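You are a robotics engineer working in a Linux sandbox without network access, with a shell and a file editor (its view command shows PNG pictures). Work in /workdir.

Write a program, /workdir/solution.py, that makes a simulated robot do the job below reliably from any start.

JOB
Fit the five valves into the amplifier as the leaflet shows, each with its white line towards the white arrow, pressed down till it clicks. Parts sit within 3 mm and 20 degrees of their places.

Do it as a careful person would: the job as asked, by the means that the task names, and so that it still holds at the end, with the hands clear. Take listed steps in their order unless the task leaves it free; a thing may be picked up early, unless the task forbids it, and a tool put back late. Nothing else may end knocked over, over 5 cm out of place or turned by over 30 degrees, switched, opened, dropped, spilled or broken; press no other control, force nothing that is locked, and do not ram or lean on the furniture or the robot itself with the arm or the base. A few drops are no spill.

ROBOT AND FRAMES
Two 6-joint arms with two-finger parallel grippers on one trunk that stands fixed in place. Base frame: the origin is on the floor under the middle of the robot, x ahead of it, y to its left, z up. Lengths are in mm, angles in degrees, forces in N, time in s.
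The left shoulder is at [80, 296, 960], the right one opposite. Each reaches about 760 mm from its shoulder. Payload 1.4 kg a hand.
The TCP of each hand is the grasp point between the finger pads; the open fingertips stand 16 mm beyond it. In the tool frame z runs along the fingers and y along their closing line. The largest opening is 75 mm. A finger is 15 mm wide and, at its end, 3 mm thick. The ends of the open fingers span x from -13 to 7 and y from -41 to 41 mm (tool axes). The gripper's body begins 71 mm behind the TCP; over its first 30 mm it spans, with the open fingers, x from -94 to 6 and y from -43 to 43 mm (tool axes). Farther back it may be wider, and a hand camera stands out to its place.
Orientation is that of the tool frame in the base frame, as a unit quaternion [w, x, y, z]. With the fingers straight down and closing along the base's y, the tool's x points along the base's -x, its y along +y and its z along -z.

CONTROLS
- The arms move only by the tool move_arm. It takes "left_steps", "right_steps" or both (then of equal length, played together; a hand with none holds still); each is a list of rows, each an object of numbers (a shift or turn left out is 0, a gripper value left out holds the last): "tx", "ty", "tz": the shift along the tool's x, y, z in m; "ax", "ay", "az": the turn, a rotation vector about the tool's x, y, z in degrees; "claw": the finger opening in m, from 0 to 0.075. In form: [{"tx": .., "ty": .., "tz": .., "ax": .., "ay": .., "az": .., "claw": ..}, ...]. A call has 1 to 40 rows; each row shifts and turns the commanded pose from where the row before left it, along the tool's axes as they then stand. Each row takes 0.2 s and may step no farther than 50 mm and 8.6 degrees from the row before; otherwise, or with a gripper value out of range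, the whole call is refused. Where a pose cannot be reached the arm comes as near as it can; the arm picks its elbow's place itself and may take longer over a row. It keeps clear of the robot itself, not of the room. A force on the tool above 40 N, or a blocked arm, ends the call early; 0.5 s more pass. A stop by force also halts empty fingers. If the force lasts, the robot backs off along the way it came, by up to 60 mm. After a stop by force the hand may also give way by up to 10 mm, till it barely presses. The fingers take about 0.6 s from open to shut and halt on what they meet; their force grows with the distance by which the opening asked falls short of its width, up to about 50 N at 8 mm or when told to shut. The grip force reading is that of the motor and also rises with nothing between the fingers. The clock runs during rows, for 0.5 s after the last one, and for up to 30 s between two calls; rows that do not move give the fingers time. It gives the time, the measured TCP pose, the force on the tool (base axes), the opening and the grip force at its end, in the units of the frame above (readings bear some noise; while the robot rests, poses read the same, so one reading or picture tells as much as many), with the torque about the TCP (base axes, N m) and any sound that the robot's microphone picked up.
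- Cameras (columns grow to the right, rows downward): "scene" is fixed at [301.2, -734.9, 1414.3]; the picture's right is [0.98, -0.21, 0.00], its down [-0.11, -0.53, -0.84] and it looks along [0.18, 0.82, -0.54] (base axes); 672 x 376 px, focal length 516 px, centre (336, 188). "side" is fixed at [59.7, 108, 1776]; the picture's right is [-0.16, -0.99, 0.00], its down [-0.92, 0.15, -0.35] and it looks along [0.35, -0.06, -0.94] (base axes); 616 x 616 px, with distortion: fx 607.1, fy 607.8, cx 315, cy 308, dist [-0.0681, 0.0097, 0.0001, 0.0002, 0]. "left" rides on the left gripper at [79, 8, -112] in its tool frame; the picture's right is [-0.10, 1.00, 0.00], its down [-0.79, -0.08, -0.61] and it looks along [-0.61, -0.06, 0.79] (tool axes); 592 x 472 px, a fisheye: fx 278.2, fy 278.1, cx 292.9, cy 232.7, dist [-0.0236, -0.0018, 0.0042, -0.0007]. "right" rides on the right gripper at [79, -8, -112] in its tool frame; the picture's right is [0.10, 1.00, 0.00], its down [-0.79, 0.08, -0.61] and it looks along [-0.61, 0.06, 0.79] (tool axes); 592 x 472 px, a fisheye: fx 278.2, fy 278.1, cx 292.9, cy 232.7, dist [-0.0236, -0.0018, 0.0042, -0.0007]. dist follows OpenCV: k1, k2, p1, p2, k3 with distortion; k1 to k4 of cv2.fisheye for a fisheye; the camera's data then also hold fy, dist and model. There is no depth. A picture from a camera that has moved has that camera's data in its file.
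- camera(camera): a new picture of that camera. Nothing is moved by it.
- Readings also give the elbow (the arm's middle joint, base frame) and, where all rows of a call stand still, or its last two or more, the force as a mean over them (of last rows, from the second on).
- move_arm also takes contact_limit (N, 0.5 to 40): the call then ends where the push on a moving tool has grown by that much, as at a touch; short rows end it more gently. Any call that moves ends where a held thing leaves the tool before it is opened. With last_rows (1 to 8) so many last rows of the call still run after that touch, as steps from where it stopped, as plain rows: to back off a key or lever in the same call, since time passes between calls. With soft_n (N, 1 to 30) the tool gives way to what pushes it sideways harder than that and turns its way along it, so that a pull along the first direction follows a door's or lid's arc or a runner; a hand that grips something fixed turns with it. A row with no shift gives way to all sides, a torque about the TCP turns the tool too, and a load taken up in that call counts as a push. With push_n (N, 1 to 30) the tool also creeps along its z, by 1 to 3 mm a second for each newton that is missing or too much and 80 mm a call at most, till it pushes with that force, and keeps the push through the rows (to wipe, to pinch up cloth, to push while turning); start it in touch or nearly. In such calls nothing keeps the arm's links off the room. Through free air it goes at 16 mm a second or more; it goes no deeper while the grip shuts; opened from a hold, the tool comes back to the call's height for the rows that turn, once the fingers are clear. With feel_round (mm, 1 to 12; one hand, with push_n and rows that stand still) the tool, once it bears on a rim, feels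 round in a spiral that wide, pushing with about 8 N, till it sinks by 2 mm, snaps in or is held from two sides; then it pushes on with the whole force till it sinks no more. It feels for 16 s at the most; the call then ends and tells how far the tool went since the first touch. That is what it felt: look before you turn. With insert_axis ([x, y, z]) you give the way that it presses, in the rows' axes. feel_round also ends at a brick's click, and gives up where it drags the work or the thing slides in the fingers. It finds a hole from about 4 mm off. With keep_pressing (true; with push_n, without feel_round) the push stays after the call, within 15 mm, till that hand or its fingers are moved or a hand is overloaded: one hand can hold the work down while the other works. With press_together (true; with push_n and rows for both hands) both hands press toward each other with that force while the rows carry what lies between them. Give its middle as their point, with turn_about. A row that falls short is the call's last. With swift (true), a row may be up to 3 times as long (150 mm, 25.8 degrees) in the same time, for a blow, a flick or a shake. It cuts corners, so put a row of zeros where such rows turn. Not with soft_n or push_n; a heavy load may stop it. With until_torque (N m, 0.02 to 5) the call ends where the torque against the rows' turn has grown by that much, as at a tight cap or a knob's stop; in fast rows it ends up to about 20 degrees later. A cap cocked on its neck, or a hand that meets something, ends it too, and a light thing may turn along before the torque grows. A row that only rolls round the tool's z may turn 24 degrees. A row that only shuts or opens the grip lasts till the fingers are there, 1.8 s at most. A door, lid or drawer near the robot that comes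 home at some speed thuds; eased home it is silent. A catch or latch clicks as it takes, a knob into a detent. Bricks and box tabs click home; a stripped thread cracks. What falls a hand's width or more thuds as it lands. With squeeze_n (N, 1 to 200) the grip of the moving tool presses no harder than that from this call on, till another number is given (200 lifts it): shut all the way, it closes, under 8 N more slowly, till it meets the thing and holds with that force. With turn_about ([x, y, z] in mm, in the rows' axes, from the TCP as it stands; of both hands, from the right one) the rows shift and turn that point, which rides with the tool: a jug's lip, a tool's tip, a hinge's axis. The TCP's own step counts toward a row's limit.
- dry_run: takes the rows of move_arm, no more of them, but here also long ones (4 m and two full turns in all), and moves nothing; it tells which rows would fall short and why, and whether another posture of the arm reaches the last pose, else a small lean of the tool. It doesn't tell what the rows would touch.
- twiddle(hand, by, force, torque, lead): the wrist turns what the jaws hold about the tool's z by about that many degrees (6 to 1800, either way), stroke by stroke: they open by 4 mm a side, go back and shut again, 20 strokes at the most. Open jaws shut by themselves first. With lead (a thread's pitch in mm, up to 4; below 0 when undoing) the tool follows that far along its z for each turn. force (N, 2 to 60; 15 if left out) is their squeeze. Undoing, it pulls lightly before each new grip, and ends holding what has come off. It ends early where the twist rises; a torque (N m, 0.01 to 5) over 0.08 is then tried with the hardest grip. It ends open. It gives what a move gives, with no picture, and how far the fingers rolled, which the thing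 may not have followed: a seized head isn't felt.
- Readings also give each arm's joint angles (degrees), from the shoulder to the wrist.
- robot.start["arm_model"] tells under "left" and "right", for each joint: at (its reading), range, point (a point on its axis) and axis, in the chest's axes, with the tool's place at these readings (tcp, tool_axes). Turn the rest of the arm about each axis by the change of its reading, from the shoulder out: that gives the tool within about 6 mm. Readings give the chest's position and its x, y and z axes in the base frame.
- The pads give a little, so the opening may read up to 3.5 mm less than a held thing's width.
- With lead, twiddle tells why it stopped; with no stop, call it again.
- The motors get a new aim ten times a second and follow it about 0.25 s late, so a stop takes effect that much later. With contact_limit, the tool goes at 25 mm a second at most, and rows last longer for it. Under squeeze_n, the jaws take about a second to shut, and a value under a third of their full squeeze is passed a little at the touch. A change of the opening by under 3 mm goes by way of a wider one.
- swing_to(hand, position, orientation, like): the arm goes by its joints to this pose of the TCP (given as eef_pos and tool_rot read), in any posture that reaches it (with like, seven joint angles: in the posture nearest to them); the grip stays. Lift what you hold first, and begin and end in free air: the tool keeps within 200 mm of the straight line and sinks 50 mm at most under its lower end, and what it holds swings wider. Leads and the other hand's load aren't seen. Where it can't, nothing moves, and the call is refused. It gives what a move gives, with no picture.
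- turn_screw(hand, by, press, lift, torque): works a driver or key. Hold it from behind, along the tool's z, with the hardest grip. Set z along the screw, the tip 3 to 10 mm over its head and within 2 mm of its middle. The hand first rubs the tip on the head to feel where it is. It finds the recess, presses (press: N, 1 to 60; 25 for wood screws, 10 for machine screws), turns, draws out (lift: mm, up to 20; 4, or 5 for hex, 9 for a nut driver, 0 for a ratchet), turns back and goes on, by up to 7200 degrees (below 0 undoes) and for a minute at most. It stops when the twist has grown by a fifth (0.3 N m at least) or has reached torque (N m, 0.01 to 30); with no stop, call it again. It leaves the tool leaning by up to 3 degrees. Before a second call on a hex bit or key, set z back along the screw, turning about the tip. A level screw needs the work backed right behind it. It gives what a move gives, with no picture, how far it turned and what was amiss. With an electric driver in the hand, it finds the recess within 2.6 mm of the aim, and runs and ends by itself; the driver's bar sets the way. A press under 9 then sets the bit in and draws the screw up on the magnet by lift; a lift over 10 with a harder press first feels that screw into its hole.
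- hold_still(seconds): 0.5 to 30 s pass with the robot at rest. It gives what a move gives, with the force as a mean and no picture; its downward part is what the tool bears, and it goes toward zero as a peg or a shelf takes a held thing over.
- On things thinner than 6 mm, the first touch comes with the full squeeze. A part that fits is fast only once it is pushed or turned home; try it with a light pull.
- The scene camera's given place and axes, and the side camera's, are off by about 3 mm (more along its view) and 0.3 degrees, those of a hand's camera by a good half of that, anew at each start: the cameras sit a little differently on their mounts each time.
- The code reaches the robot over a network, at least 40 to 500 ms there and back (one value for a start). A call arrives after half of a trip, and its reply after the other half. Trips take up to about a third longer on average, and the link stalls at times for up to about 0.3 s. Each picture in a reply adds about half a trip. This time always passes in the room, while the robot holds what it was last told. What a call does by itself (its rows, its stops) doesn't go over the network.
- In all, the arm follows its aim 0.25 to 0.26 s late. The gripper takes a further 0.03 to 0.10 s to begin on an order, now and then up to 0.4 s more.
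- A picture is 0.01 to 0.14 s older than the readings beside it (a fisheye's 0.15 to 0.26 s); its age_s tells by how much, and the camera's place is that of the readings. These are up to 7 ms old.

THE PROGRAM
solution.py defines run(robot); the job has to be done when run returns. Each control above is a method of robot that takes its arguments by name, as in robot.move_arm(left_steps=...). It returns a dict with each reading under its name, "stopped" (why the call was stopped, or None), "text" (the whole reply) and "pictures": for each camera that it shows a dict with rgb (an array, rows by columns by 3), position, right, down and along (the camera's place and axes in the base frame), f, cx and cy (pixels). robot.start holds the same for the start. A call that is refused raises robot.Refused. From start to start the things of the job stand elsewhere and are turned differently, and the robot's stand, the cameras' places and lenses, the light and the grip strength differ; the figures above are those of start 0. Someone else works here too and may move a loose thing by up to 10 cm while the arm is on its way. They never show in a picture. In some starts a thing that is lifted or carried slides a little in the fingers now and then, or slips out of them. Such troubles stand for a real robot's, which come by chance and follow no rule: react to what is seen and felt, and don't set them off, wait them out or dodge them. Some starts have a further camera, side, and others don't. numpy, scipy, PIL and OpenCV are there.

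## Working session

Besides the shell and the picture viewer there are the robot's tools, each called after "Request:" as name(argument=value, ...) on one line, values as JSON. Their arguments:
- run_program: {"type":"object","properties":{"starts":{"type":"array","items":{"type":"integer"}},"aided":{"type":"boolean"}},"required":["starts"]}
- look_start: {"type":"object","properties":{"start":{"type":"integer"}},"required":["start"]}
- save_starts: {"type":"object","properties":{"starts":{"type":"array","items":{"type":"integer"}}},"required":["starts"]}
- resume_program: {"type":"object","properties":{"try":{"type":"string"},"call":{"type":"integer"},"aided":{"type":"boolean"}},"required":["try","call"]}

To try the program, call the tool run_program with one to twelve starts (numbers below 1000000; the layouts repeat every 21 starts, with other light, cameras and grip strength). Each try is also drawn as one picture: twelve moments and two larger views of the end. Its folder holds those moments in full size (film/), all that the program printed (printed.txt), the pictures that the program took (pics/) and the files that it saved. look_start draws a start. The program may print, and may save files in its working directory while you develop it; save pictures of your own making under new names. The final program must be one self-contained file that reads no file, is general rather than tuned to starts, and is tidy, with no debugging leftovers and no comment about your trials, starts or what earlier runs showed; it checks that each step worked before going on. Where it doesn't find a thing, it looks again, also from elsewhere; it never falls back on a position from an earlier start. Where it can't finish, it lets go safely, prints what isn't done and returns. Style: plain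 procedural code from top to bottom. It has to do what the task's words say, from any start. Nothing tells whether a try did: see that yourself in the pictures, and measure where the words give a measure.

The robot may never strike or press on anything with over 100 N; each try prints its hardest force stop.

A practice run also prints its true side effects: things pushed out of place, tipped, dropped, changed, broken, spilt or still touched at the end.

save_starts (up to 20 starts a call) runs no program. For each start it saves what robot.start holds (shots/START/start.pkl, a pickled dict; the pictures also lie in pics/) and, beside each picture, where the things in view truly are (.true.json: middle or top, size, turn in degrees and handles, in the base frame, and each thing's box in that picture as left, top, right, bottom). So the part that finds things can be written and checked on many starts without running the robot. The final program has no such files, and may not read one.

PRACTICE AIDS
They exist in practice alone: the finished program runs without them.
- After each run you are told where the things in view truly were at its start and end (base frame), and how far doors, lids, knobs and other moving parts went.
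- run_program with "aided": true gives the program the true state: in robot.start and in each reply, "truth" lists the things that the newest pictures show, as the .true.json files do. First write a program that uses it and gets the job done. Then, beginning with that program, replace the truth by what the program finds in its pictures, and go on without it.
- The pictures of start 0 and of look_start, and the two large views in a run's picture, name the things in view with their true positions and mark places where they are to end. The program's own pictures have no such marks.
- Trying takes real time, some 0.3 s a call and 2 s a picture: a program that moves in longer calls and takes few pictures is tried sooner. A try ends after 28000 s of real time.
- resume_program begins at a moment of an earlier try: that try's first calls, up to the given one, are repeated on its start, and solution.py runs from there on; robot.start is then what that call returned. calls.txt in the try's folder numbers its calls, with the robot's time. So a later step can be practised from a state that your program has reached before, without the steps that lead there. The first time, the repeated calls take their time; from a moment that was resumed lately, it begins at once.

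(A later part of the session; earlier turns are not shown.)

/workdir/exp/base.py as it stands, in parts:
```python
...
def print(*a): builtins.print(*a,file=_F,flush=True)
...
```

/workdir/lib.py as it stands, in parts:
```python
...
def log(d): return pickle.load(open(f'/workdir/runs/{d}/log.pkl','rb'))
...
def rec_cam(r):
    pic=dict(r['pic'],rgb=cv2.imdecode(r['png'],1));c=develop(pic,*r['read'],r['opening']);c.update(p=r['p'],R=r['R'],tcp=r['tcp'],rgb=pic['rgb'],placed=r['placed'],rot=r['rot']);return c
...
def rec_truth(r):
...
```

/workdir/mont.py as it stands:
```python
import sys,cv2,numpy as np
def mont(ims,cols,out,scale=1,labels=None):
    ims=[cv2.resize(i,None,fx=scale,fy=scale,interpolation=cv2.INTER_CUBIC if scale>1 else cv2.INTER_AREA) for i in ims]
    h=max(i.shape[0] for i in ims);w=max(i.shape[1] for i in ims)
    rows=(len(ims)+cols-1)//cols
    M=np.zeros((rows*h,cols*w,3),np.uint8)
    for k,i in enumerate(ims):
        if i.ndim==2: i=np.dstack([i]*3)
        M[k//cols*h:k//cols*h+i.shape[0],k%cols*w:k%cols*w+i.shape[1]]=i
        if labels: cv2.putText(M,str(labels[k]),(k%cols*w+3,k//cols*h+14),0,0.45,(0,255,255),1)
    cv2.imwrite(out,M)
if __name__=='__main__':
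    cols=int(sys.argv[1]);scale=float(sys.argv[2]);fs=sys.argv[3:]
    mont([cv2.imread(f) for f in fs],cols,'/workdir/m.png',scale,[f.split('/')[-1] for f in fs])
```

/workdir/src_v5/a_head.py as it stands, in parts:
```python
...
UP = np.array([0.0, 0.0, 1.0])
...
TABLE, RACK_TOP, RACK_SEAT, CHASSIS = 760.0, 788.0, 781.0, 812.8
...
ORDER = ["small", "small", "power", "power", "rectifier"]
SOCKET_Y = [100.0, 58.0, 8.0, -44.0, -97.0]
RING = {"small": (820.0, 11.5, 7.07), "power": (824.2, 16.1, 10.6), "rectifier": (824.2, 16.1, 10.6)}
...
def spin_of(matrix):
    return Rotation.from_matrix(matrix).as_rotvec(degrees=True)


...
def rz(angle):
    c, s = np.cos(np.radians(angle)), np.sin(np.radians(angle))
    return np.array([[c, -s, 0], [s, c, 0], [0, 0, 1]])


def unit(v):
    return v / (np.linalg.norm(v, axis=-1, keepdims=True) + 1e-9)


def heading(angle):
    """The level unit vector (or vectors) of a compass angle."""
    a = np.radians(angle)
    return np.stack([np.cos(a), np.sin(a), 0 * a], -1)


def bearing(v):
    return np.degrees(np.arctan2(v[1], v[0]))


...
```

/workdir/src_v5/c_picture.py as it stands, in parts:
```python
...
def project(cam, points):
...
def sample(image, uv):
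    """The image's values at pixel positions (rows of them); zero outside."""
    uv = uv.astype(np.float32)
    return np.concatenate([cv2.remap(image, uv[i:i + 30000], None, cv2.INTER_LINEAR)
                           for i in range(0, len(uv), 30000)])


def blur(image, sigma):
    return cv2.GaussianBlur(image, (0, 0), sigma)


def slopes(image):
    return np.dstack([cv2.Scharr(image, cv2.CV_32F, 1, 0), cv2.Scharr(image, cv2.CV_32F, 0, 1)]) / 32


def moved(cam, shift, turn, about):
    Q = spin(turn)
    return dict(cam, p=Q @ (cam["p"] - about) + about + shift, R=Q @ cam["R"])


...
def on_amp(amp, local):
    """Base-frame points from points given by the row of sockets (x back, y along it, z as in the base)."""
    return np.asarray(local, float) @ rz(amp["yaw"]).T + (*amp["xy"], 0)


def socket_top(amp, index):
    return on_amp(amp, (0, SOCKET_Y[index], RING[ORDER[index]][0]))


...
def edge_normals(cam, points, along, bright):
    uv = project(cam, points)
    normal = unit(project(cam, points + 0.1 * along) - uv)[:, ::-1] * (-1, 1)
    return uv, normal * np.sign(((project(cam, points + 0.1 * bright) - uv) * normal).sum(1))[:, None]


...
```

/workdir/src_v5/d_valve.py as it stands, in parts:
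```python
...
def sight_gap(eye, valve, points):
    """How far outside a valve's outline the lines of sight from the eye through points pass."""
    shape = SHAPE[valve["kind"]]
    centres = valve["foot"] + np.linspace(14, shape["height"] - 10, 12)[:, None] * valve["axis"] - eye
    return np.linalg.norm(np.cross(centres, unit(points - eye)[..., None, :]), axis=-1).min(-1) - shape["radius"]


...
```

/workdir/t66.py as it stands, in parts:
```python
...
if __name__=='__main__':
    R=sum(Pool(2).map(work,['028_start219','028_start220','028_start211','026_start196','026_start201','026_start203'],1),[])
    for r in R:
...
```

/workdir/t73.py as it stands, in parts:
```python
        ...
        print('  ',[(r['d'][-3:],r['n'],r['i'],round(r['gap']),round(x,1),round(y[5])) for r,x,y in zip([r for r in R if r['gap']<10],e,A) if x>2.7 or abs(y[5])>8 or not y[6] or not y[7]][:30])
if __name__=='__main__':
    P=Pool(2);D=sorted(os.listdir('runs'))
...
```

View /workdir/m.png

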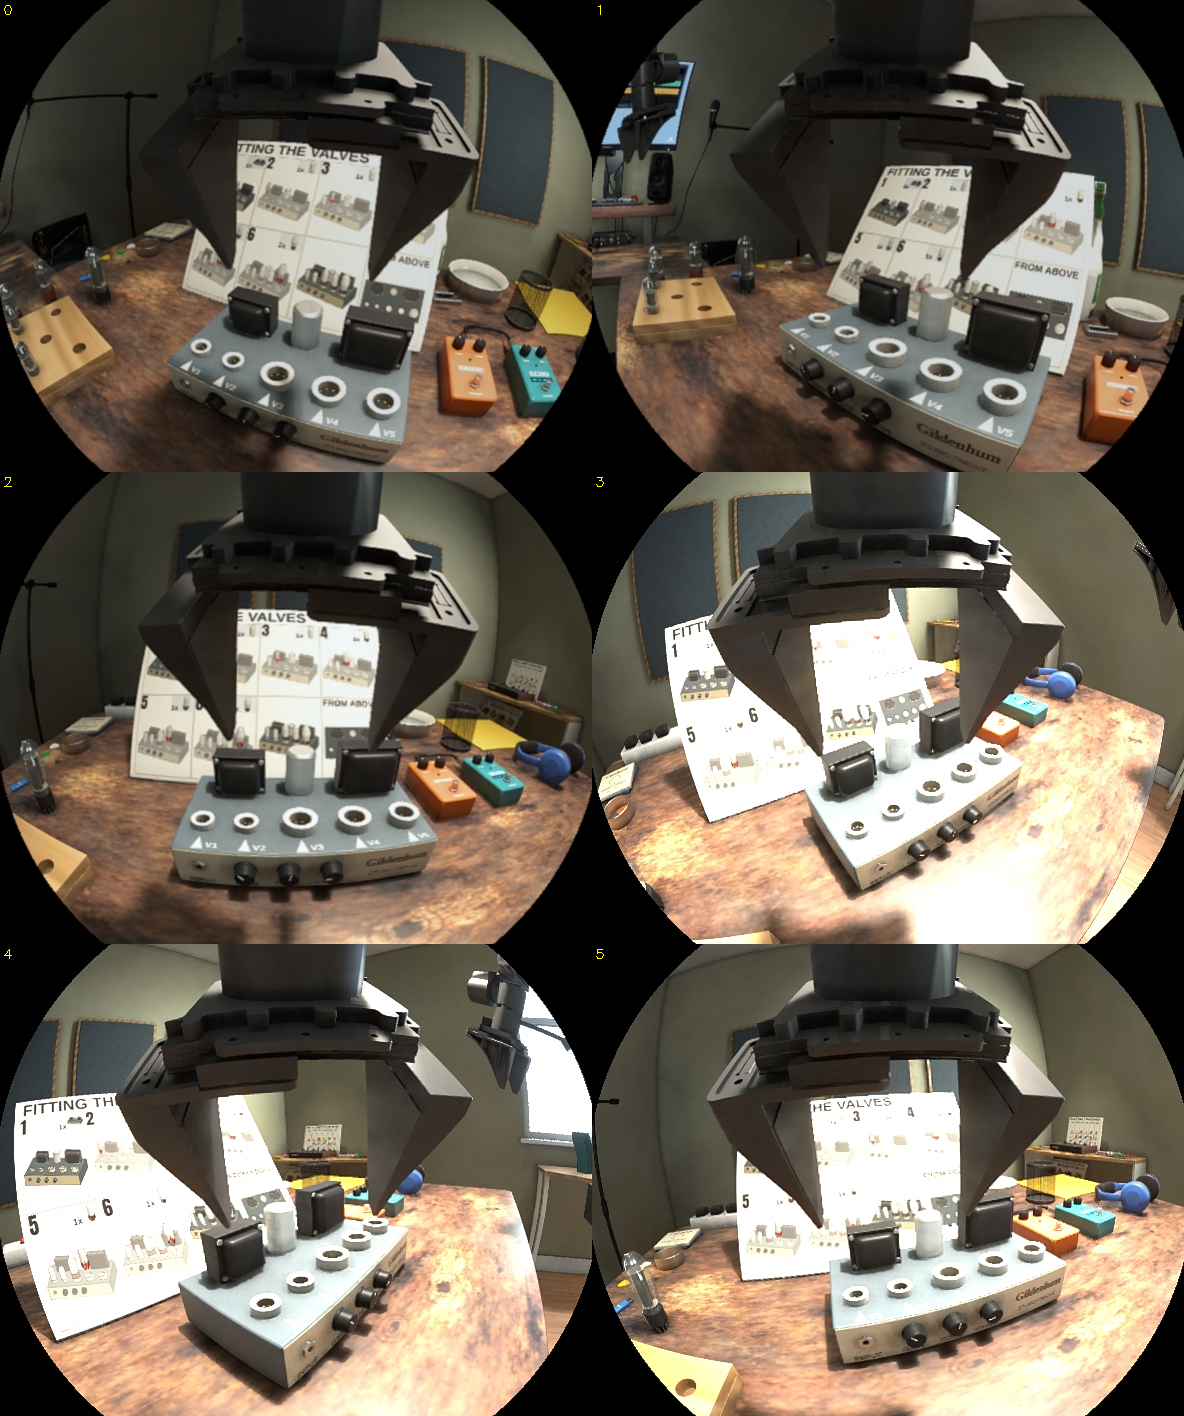

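```bash
cd /workdir && cat > t76.py <<'E'
from lib import *
d=sys.argv[1];L=log(d);ims=[];lab=[]
for n in map(int,sys.argv[2:]):
    r=L[n];c=rec_cam(r);P=np.array([socket_top(r['amp'],i) for i in range(5)]);uv=project(c,P).mean(0)
    lo=(uv-(130,70)).astype(int);im=cv2.resize(c['rgb'][lo[1]:lo[1]+140,lo[0]:lo[0]+260,::-1],None,fx=3.5,fy=3.5,interpolation=cv2.INTER_CUBIC)[::-1,::-1].copy();ims.append(im);lab.append(str(n))
mont(ims,2,'m.png',labels=lab)
E
python3 t76.py 030_start245 2 3 4 5; python3 - <<'E'
from lib import *
import os
# registration quality per run and hand, and chassis brightness
import re
for d in sorted(os.listdir('runs')):
    if d[:3] in ('025','026','028','029','030'):
        t=open(f'runs/{d}/log.txt').read();out=[]
        for h in 'lr':
            q=np.array(re.findall(r'pic \d+ %s \[.*?\] reg\d+ q(\S+)'%h,t),float);out.append('%s %.2f/%.2f %d%%'%(h,np.percentile(q,10),np.median(q),100*(q<.5).mean()))
        print(d[-3:],*out,end=' | ')
E
```

```text
170 l 0.58/0.67 4% r 0.55/0.66 2% | 171 l 0.59/0.62 4% r 0.66/0.69 1% | 172 l 0.00/0.64 17% r 0.59/0.68 2% | 173 l 0.22/0.64 27% r 0.00/0.68 22% | 174 l 0.00/0.68 11% r 0.72/0.75 0% | 179 l 0.24/0.58 18% r 0.00/0.70 15% | 183 l 0.54/0.60 9% r 0.00/0.61 18% | 186 l 0.59/0.62 0% r 0.00/0.71 12% | 172 l 0.27/0.66 10% r 0.63/0.69 0% | 186 l 0.52/0.66 9% r 0.00/0.73 12% | 196 l 0.49/0.61 11% r 0.69/0.76 6% | 197 l 0.50/0.65 9% r 0.00/0.69 12% | 198 l 0.51/0.62 7% r 0.66/0.73 0% | 201 l 0.00/0.53 37% r 0.64/0.73 6% | 202 l 0.55/0.67 2% r 0.00/0.65 35% | 203 l 0.44/0.59 19% r 0.70/0.73 0% | 205 l 0.59/0.65 2% r 0.00/0.65 21% | 206 l 0.33/0.61 19% r 0.12/0.67 13% | 208 l 0.48/0.62 18% r 0.00/0.75 11% | 209 l 0.41/0.53 32% r 0.00/0.66 12% | 210 l 0.58/0.66 5% r 0.64/0.71 1% | 211 l 0.56/0.62 2% r 0.51/0.68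 9% | 212 l 0.51/0.62 9% r 0.53/0.67 8% | 213 l 0.54/0.60 3% r 0.38/0.63 11% | 215 l 0.51/0.58 5% r 0.58/0.66 2% | 216 l 0.63/0.64 0% r 0.66/0.69 0% | 219 l 0.45/0.62 10% r 0.49/0.66 10% | 220 l 0.50/0.62 9% r 0.66/0.73 3% | 221 l 0.25/0.62 14% r 0.27/0.67 12% | 226 l 0.48/0.57 11% r 0.00/0.71 13% | 228 l 0.61/0.68 2% r 0.58/0.75 9% | 230 l 0.59/0.65 2% r 0.58/0.66 3% | 210 l 0.59/0.66 8% r 0.54/0.72 10% | 219 l 0.59/0.64 2% r 0.60/0.69 0% | 231 l 0.57/0.64 9% r 0.57/0.67 4% | 232 l 0.50/0.57 10% r 0.66/0.73 2% | 233 l 0.38/0.55 36% r 0.50/0.63 10% | 234 l 0.53/0.60 9% r 0.65/0.68 0% | 236 l 0.58/0.67 7% r 0.62/0.73 2% | 237 l 0.27/0.68 13% r 0.64/0.70 0% | 238 l 0.47/0.62 12% r 0.59/0.68 0% | 241 l 0.45/0.55 31% r 0.21/0.76 11% | 242 l 0.24/0.53 25% r 0.27/0.67 12% | 245 l 0.18/0.19 100% r 0.62/0.64 0% | 247 l 0.10/0.65 13% r 0.00/0.75 25% | 249 l 0.56/0.62 5% r 0.55/0.66 4% | 
```

View /workdir/m.png

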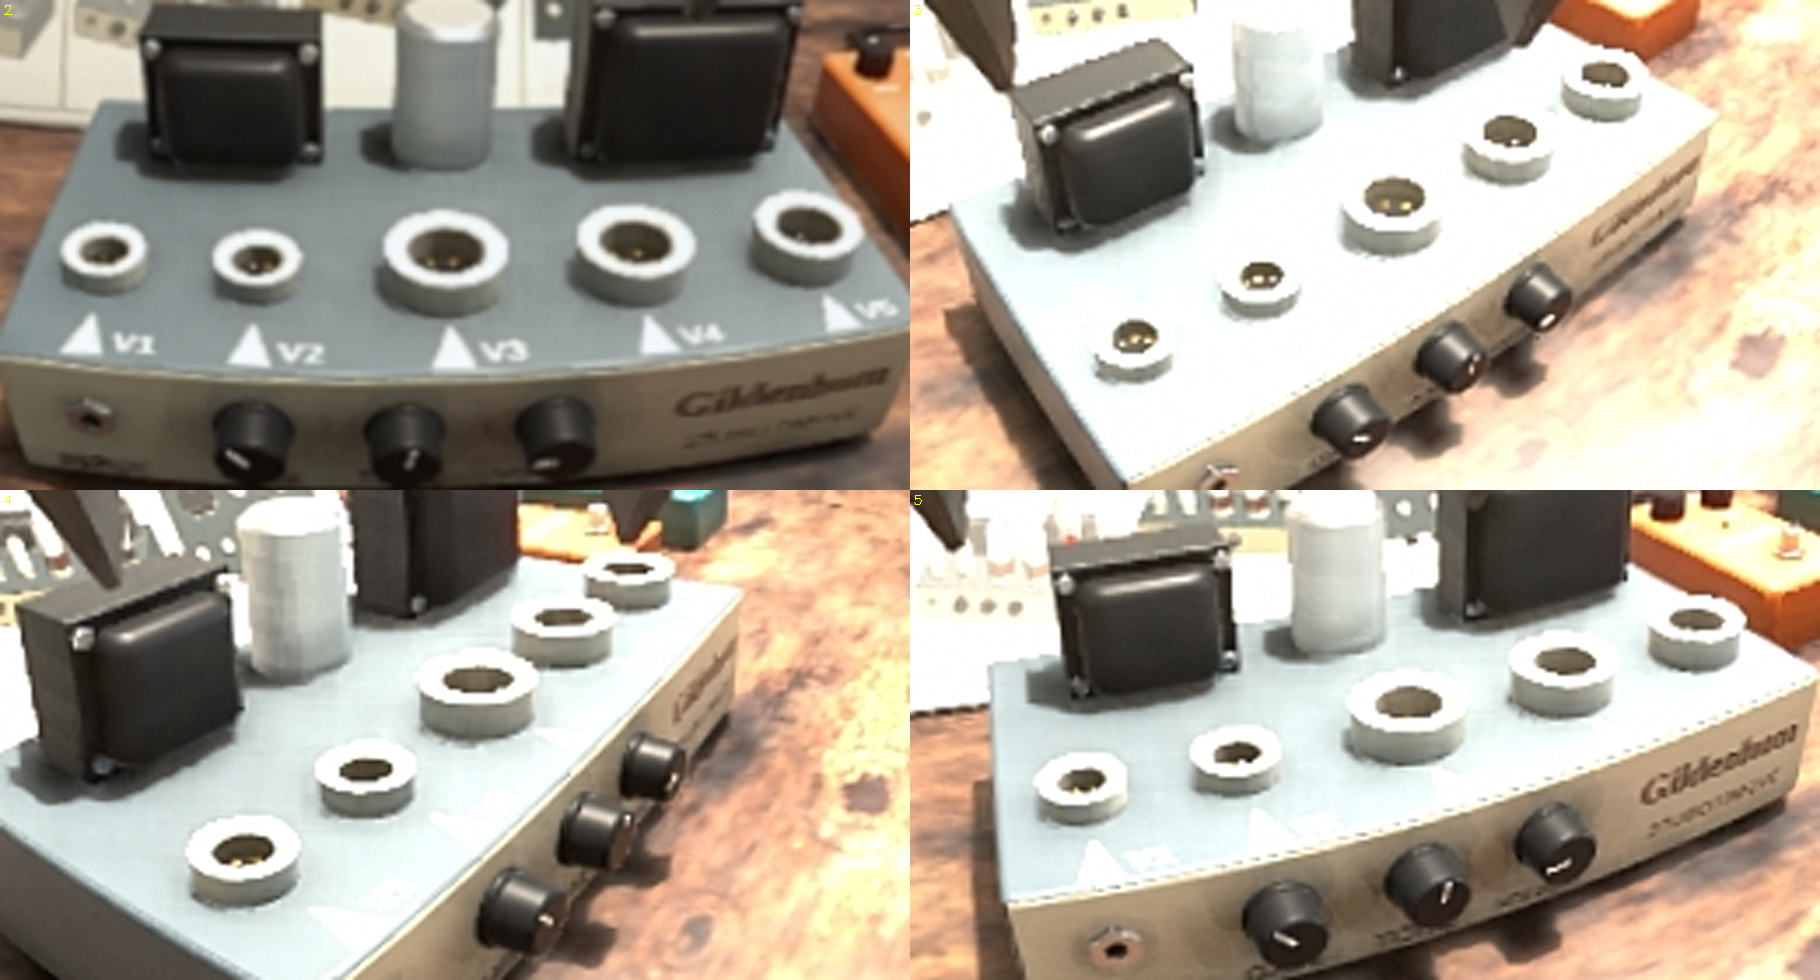

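```bash
cd /workdir && cat > t77.py <<'E'
from lib import *
import os
from multiprocessing import Pool
def amp_edges2(amp, eye):
    def arc(centre, radius, angles, sign, group=0):
        return np.hstack([centre + radius * heading(angles), heading(angles + 90), sign * heading(angles), np.full((len(angles),1),group)])
    def segment(a, b, n, bright, group=0):
        a, b = np.array(a), np.array(b)
        along = np.linspace(0.2, 0.8, n)[:, None] * (b - a)
        return np.hstack([a + along, np.tile([*unit(b - a), *bright, group], (n, 1))])
    eye = (eye - (*amp["xy"], 0)) @ rz(amp["yaw"])
    rows = [segment((-38.5, -195, 809.5), (-38.5, 195, 809.5), 24, (0, 0, -1), 1)]
    for i, y in enumerate(SOCKET_Y):
        top, outer, bore = RING[ORDER[i]]
        facing = bearing(eye - (0, y, 0))
        rows.append(arc((0, y, CHASSIS), outer, facing + np.arange(-75, 76, 15), -1, 2))
        if i >= amp["filled"]:
            rows.append(arc((0, y, top), outer, facing + np.arange(0, 360, 15), -1,3))
            rows.append(arc((0, y, top), bore, facing + np.arange(0, 360, 20), 1,4))
        tip, left, right = (-18.4, y, CHASSIS), (-34.3, y + 5.3, CHASSIS), (-34.3, y - 5.3, CHASSIS)
        rows += [segment(tip, left, 5, (0, -1, 0)), segment(tip, right, 5, (0, 1, 0)), segment(left, right, 3, (1, 0, 0))]
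    rows, turn = np.vstack(rows), rz(amp["yaw"]).T
    return (on_amp(amp, rows[:, :3]), rows[:, 3:6] @ turn, rows[:, 6:9] @ turn), rows[:,9]
def register2(cam, amp, valves, reach, free=(), coarse=None):
    model,group = amp_edges2(amp, cam["p"])
    uv, normal = edge_normals(cam, *model)
    seen = sample(cam["free"], uv[None])[0] > 0.99
    for valve in valves:
        seen &= sight_gap(cam["p"], valve, model[0]) > 0
    if seen.sum() < 60:
        return cam, 0.0, None
    model, uv, normal, group = [m[seen] for m in model], uv[seen], normal[seen], group[seen]
    either=np.isin(group,free)
    g = slopes(cam["light"])
    g = blur(g / (np.linalg.norm(g, axis=2, keepdims=True) + 0.04), 1.2) * cam["free"][..., None]
    shifts, middle, best = np.mgrid[-reach:reach:1.5, -reach:reach:1.5].reshape(2, -1).T, uv.mean(0), -np.inf
    for roll in np.arange(-1, 1.1, 0.25 if reach > 20 else 1) * reach / 10:
        for size in 1 + np.arange(-1, 1.1, 0.5 if reach > 20 else 1) * reach / 800:
            posed = middle + size * (uv - middle) @ rz(roll)[:2, :2]
            dots = np.einsum("spk,pk->sp", sample(g, posed[::2] + shifts[:, None]), normal[::2])
            match = dots[:,~np.isin(group[::2],coarse)].sum(1)+sum(np.abs(dots[:,group[::2]==k].sum(1)) for k in coarse)
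            if match.max() > best:
                best, target = match.max(), posed + shifts[match.argmax()]
    weight, x = np.ones(len(uv)), np.zeros(6)
    def misfit(x):
        off = project(moved(cam, x[:3], x[3:], cam["tcp"]), model[0]) - target
        return np.r_[(off * normal).sum(1) * weight, x[:3] / 12, x[3:] / 3]
    x = least_squares(misfit, x).x
    for search in (4, 3, 2, 1.5, 1.5):
        uv, normal = edge_normals(moved(cam, x[:3], x[3:], cam["tcp"]), *model)
        steps = np.arange(-search - 1.5, search + 1.51, 0.25)
        profile = sample(cam["grey"], uv[:, None] + steps[:, None] * normal[:, None])
        rise, steps = profile[:, 4:] - profile[:, :-4], steps[2:-2]
        rise[either]=np.abs(rise[either])
        peak = (rise * np.exp(-0.5 * (steps / (search + 0.5)) ** 2)).argmax(1)
        height = rise[np.arange(len(uv)), peak]
        top = (np.maximum(rise - 0.6 * height[:, None], 0) + 1e-9) * (np.abs(steps - steps[peak, None]) <= 1.25)
        target, weight = uv + normal * (top @ steps / top.sum(1))[:, None], height > 4
        x = least_squares(misfit, x, loss="cauchy", f_scale=0.2 + 0.2 * search, max_nfev=12).x
    fitted = dict(moved(cam, x[:3], x[3:], cam["tcp"]), tcp=cam["tcp"] + x[:3], share=seen.mean())
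    res=misfit(x)[:-6];good=weight & (np.abs(res) < 0.6)
    return fitted, np.mean(good), dict(group=group,res=res,weight=weight,good=good,height=height)
def valves_of(r):
    V=[dict(kind=ORDER[i],foot=on_amp(r['amp'],(0,SOCKET_Y[i],CHASSIS)),axis=UP) for i in range(r['filled'] or 0)]
    return V+[v for v in rec_truth(r) if all(np.linalg.norm(v['foot']-w['foot'])>15 for w in V)]
if __name__=='__main__':
  for d,ns in (('030_start245',(2,3,4,5)),('030_start242',(2,3,4,5)),('030_start233',(3,4,5)),('026_start201',(3,4,5))):
    L=log(d)
    for n in ns:
        r=L[n];c=rec_cam(r)
        for free,co in (((),()),((2,),(1,2)),((1,2),(1,2))):
            f,q,i=register2(c,r['amp'],[],60,free,co)
            print(d[-3:],n,free,'q%.2f'%q,f['tcp']-c['tcp'],spin_of(f['R']@c['R'].T),' '.join('%d:%.2f/%+.1f'%(k,i['good'][i['group']==k].mean(),np.median(i['res'][i['group']==k])) for k in range(5)))
E
OMP_NUM_THREADS=1 python3 t77.py
```

```text
245 2 () q0.64 [ 0. -0.  0.] [0. 0. 0.] 0:0.95/+0.3 1:0.00/+0.0 2:0.00/+0.0 3:1.00/+0.1 4:0.48/+0.7
245 2 (2,) q0.72 [-0.2  0.2 -0.2] [-0.1 -0.2 -0.1] 0:0.94/+0.4 1:0.00/+0.0 2:0.53/+0.4 3:1.00/+0.1 4:0.50/+0.6
245 2 (1, 2) q0.70 [-1.5  0.3 -0.7] [-0.1 -0.7 -0.1] 0:0.89/+0.3 1:0.00/+1.1 2:0.53/+0.4 3:0.97/+0.2 4:0.49/+0.6
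245 3 () q0.19 [ -6.6 -21.   45.7] [ 3.  -0.2  2.5] 0:0.40/+0.0 1:0.71/-0.0 2:0.16/+0.0 3:0.13/+0.0 4:0.01/+0.0
245 3 (2,) q0.36 [-7.  -2.4 -3.8] [ 3.2 -0.   3.1] 0:0.00/+0.0 1:0.00/+0.0 2:0.85/-0.2 3:0.32/+0.0 4:0.47/+0.7
245 3 (1, 2) q0.44 [-9.6 -2.6 -3.9] [ 3.4 -0.8  3.2] 0:0.00/+0.0 1:1.00/+0.1 2:0.85/-0.1 3:0.31/+0.0 4:0.51/+0.6
245 4 () q0.19 [33.5 -3.4  9.4] [-0.2  9.5  1. ] 0:0.34/+0.0 1:0.21/+0.3 2:0.25/+0.0 3:0.17/+0.0 4:0.06/+0.0
245 4 (2,) q0.40 [10.3 -4.7 -8.3] [0.8 5.8 1.1] 0:0.12/+0.0 1:0.00/+0.0 2:0.71/-0.0 3:0.57/+0.4 4:0.27/+1.2
245 4 (1, 2) q0.42 [-5.5 -1.4 -5.6] [ 2.1 -0.1  2.7] 0:0.11/+0.0 1:0.92/+0.3 2:0.76/+0.1 3:0.40/+0.7 4:0.34/+0.8
245 5 () q0.18 [-14.1  -3.3  26. ] [-7.3 -2.1 -7. ] 0:0.43/+0.1 1:0.25/+0.0 2:0.25/+0.0 3:0.11/+0.0 4:0.02/+0.0
245 5 (2,) q0.37 [13.8  3.3 -0.7] [1.5 5.5 1.4] 0:0.00/+0.8 1:0.00/+0.0 2:0.71/+0.2 3:0.62/+0.2 4:0.19/+1.3
245 5 (1, 2) q0.44 [-4.1  2.  -9.2] [ 1.9 -2.1  2.4] 0:0.11/+0.3 1:1.00/+0.1 2:0.84/+0.0 3:0.36/+0.7 4:0.40/+0.7
242 2 () q0.67 [-0.1 -0.  -0. ] [ 0. -0.  0.] 0:0.98/+0.2 1:0.00/+2.4 2:0.09/-0.8 3:0.99/+0.1 4:0.53/+0.4
242 2 (2,) q0.72 [-0.7  0.2 -0.4] [-0.1 -0.4 -0.1] 0:0.98/+0.3 1:0.00/+2.4 2:0.45/+0.6 3:0.94/+0.2 4:0.58/+0.4
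242 2 (1, 2) q0.70 [-1.9  0.2 -0.9] [-0.  -0.9 -0. ] 0:0.97/+0.2 1:0.04/+1.1 2:0.44/+0.6 3:0.90/+0.2 4:0.59/+0.4
242 3 () q0.58 [-0.1 -0.   0.2] [0. 0. 0.] 0:0.86/+0.3 1:0.00/+0.0 2:0.00/+0.0 3:0.95/+0.2 4:0.38/+0.8
242 3 (2,) q0.66 [ 0.7  0.4 -1.2] [-0.2 -0.2 -0.3] 0:0.78/+0.3 1:0.00/+0.0 2:0.69/+0.4 3:0.97/+0.2 4:0.30/+0.9
242 3 (1, 2) q0.71 [-1.9 -0.1 -0.9] [ 0.  -0.7  0. ] 0:0.83/+0.3 1:0.75/+0.5 2:0.64/+0.5 3:0.95/+0.3 4:0.33/+0.8
242 4 () q0.54 [-0.  0.  0.] [ 0. -0.  0.] 0:0.69/+0.3 1:0.00/+0.0 2:0.00/+0.0 3:0.90/+0.2 4:0.41/+0.7
242 4 (2,) q0.63 [ 0.4 -0.5 -1.1] [-0.1 -0.3 -0.1] 0:0.69/+0.3 1:0.00/+0.0 2:0.75/+0.3 3:0.88/+0.2 4:0.36/+0.8
242 4 (1, 2) q0.68 [-1.9  0.3  0.6] [ 0.2 -0.4  0.2] 0:0.68/+0.4 1:0.92/+0.4 2:0.75/+0.4 3:0.83/+0.3 4:0.39/+0.7
242 5 () q0.58 [-0.1 -0.1 -0. ] [ 0. -0.  0.] 0:0.89/+0.3 1:0.00/+0.0 2:0.00/+0.0 3:0.93/+0.2 4:0.41/+0.7
242 5 (2,) q0.64 [ 0.3  0.3 -0.2] [-0.1 -0.1 -0.1] 0:0.83/+0.3 1:0.00/+0.0 2:0.45/+0.6 3:0.99/+0.2 4:0.33/+0.8
242 5 (1, 2) q0.65 [-1.2  0.  -1.2] [-0.  -0.7 -0. ] 0:0.91/+0.2 1:0.21/+0.7 2:0.33/+0.7 3:0.94/+0.3 4:0.40/+0.7
233 3 () q0.58 [-0.1 -0.   0. ] [ 0. -0.  0.] 0:0.86/+0.3 1:0.00/+0.0 2:0.00/+0.0 3:0.94/+0.2 4:0.41/+0.7
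233 3 (2,) q0.70 [ 0.   0.3 -1. ] [-0.2 -0.2 -0.1] 0:0.83/+0.4 1:0.00/+0.0 2:0.78/+0.1 3:0.97/+0.2 4:0.38/+0.8
233 3 (1, 2) q0.70 [-2.  -0.1 -0. ] [ 0.1 -0.6  0.1] 0:0.78/+0.4 1:0.12/+0.8 2:0.76/+0.2 3:0.94/+0.2 4:0.42/+0.7
233 4 () q0.54 [-0.  0.  0.] [0. 0. 0.] 0:0.75/+0.4 1:0.00/+0.0 2:0.00/+0.0 3:0.87/+0.2 4:0.42/+0.7
233 4 (2,) q0.64 [ 0.1 -0.2 -0.3] [-0.1 -0.1 -0. ] 0:0.75/+0.4 1:0.00/+0.0 2:0.65/+0.2 3:0.88/+0.2 4:0.39/+0.8
233 4 (1, 2) q0.68 [-2.4  0.8  1.7] [ 0.4 -0.3  0.3] 0:0.68/+0.5 1:0.75/+0.5 2:0.67/+0.4 3:0.84/+0.3 4:0.47/+0.7
233 5 () q0.61 [-0. -0.  0.] [0. 0. 0.] 0:0.94/+0.3 1:0.00/+0.0 2:0.00/+0.0 3:0.95/+0.1 4:0.47/+0.8
233 5 (2,) q0.71 [ 0.2  0.3 -0.3] [-0.1 -0.1 -0.1] 0:0.94/+0.3 1:0.00/+0.0 2:0.64/+0.4 3:0.97/+0.2 4:0.41/+0.7
233 5 (1, 2) q0.70 [-1.   0.1 -0.8] [-0.  -0.6 -0. ] 0:0.94/+0.3 1:0.00/+1.0 2:0.60/+0.5 3:0.95/+0.3 4:0.46/+0.7
201 3 () q0.68 [-0.   0.  -0.1] [-0. -0. -0.] 0:0.91/+0.2 1:0.00/+2.1 2:0.35/+0.0 3:0.93/+0.2 4:0.58/+0.5
201 3 (2,) q0.68 [-0.3  0.3 -0.9] [-0.2 -0.3 -0.1] 0:0.92/+0.2 1:0.00/+2.1 2:0.47/+0.2 3:0.88/+0.3 4:0.54/+0.5
201 3 (1, 2) q0.69 [-0.1  0.3 -0.9] [-0.2 -0.3 -0.1] 0:0.92/+0.2 1:0.00/+2.1 2:0.47/+0.2 3:0.89/+0.3 4:0.57/+0.5
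201 4 () q0.58 [-0.1  0.   0. ] [ 0. -0.  0.] 0:0.72/+0.3 1:0.00/+2.3 2:0.24/+0.0 3:0.82/+0.3 4:0.53/+0.6
201 4 (2,) q0.63 [-0.1 -0.  -0. ] [-0.  -0.1  0. ] 0:0.74/+0.3 1:0.00/+2.3 2:0.55/+0.1 3:0.82/+0.3 4:0.50/+0.6
201 4 (1, 2) q0.64 [ 0.  -0.1 -0.1] [-0. -0. -0.] 0:0.75/+0.3 1:0.17/+1.6 2:0.55/+0.2 3:0.82/+0.3 4:0.50/+0.6
201 5 () q0.69 [-0. -0. -0.] [ 0. -0.  0.] 0:0.91/+0.1 1:0.00/+2.3 2:0.47/+0.0 3:0.92/+0.3 4:0.54/+0.5
201 5 (2,) q0.70 [-0.1  0.2 -0.2] [-0.1 -0.1 -0.1] 0:0.92/+0.1 1:0.00/+2.3 2:0.53/+0.1 3:0.93/+0.3 4:0.53/+0.6
201 5 (1, 2) q0.70 [-0.1  0.2 -0.2] [-0.1 -0.1 -0.1] 0:0.94/+0.1 1:0.00/+2.3 2:0.53/+0.1 3:0.93/+0.3 4:0.53/+0.6
```

```bash
cd /workdir && ls && diff -r src src_v5 && echo same && wc -l src/*.py && cat build.sh
```

```text
build.sh
e1.py
ed.py
edges.py
exp
ins.py
kin.py
lib.py
log.txt
m.png
m1.png
m_a.txt
m_b.txt
m_leaf.png
m_scene.png
m_side.png
mock.py
mont.py
pics
runs
shots
sm.sh
solution.py
src
src_v1
src_v2
src_v3
src_v4
src_v5
start0
summ.py
summ2.py
summ3.py
t1.pkl
t1.py
t10.py
t11.py
t12.py
t13.py
t14.py
t15.py
t16.pkl
t16.py
t17.pkl
t17.py
t18.py
t19.py
t2.py
t20.py
t21.py
t22.py
t23.py
t24.py
t25.py
t26.py
t27.pkl
t27.py
t28.py
t29.py
t3.py
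t30.py
t31.pkl
t31.py
t32.py
t33.pkl
t33.py
t34.py
t35.py
t36.py
t37.py
t38.py
t39.py
t4.py
t40.py
t41.py
t42.py
t43.py
t44.py
t45.py
t46.py
t47.py
t48.py
t49.py
t5.py
t50.py
t51.pkl
t51.py
t52.py
t53.py
t54.py
t55.py
t56.py
t57.pkl
t57.py
t58.py
t59.py
t6.py
t60.py
t61.py
t62.py
t63.pkl
t63.py
t64.py
t65.py
t66.py
t67.py
t68.py
t69.py
t7.py
t70.pkl
t70.py
t71.py
t72.pkl
t72.py
t73.py
t74.py
t75.py
t76.py
t77.py
t8.py
t9.pkl
t9.py
vis.py
same
  108 src/a_head.py
  212 src/b_arms.py
  188 src/c_picture.py
  199 src/d_valve.py
  250 src/e_plan.py
  208 src/f_see.py
  231 src/g_act.py
   60 src/h_run.py
 1456 total
#!/bin/bash
# ./build.sh [extra files, appended in order]
cd /workdir; cat src/[a-z]_*.py "$@" > solution.py; python3 -c "compile(open('solution.py').read(),'s','exec')" && wc -l solution.py
```

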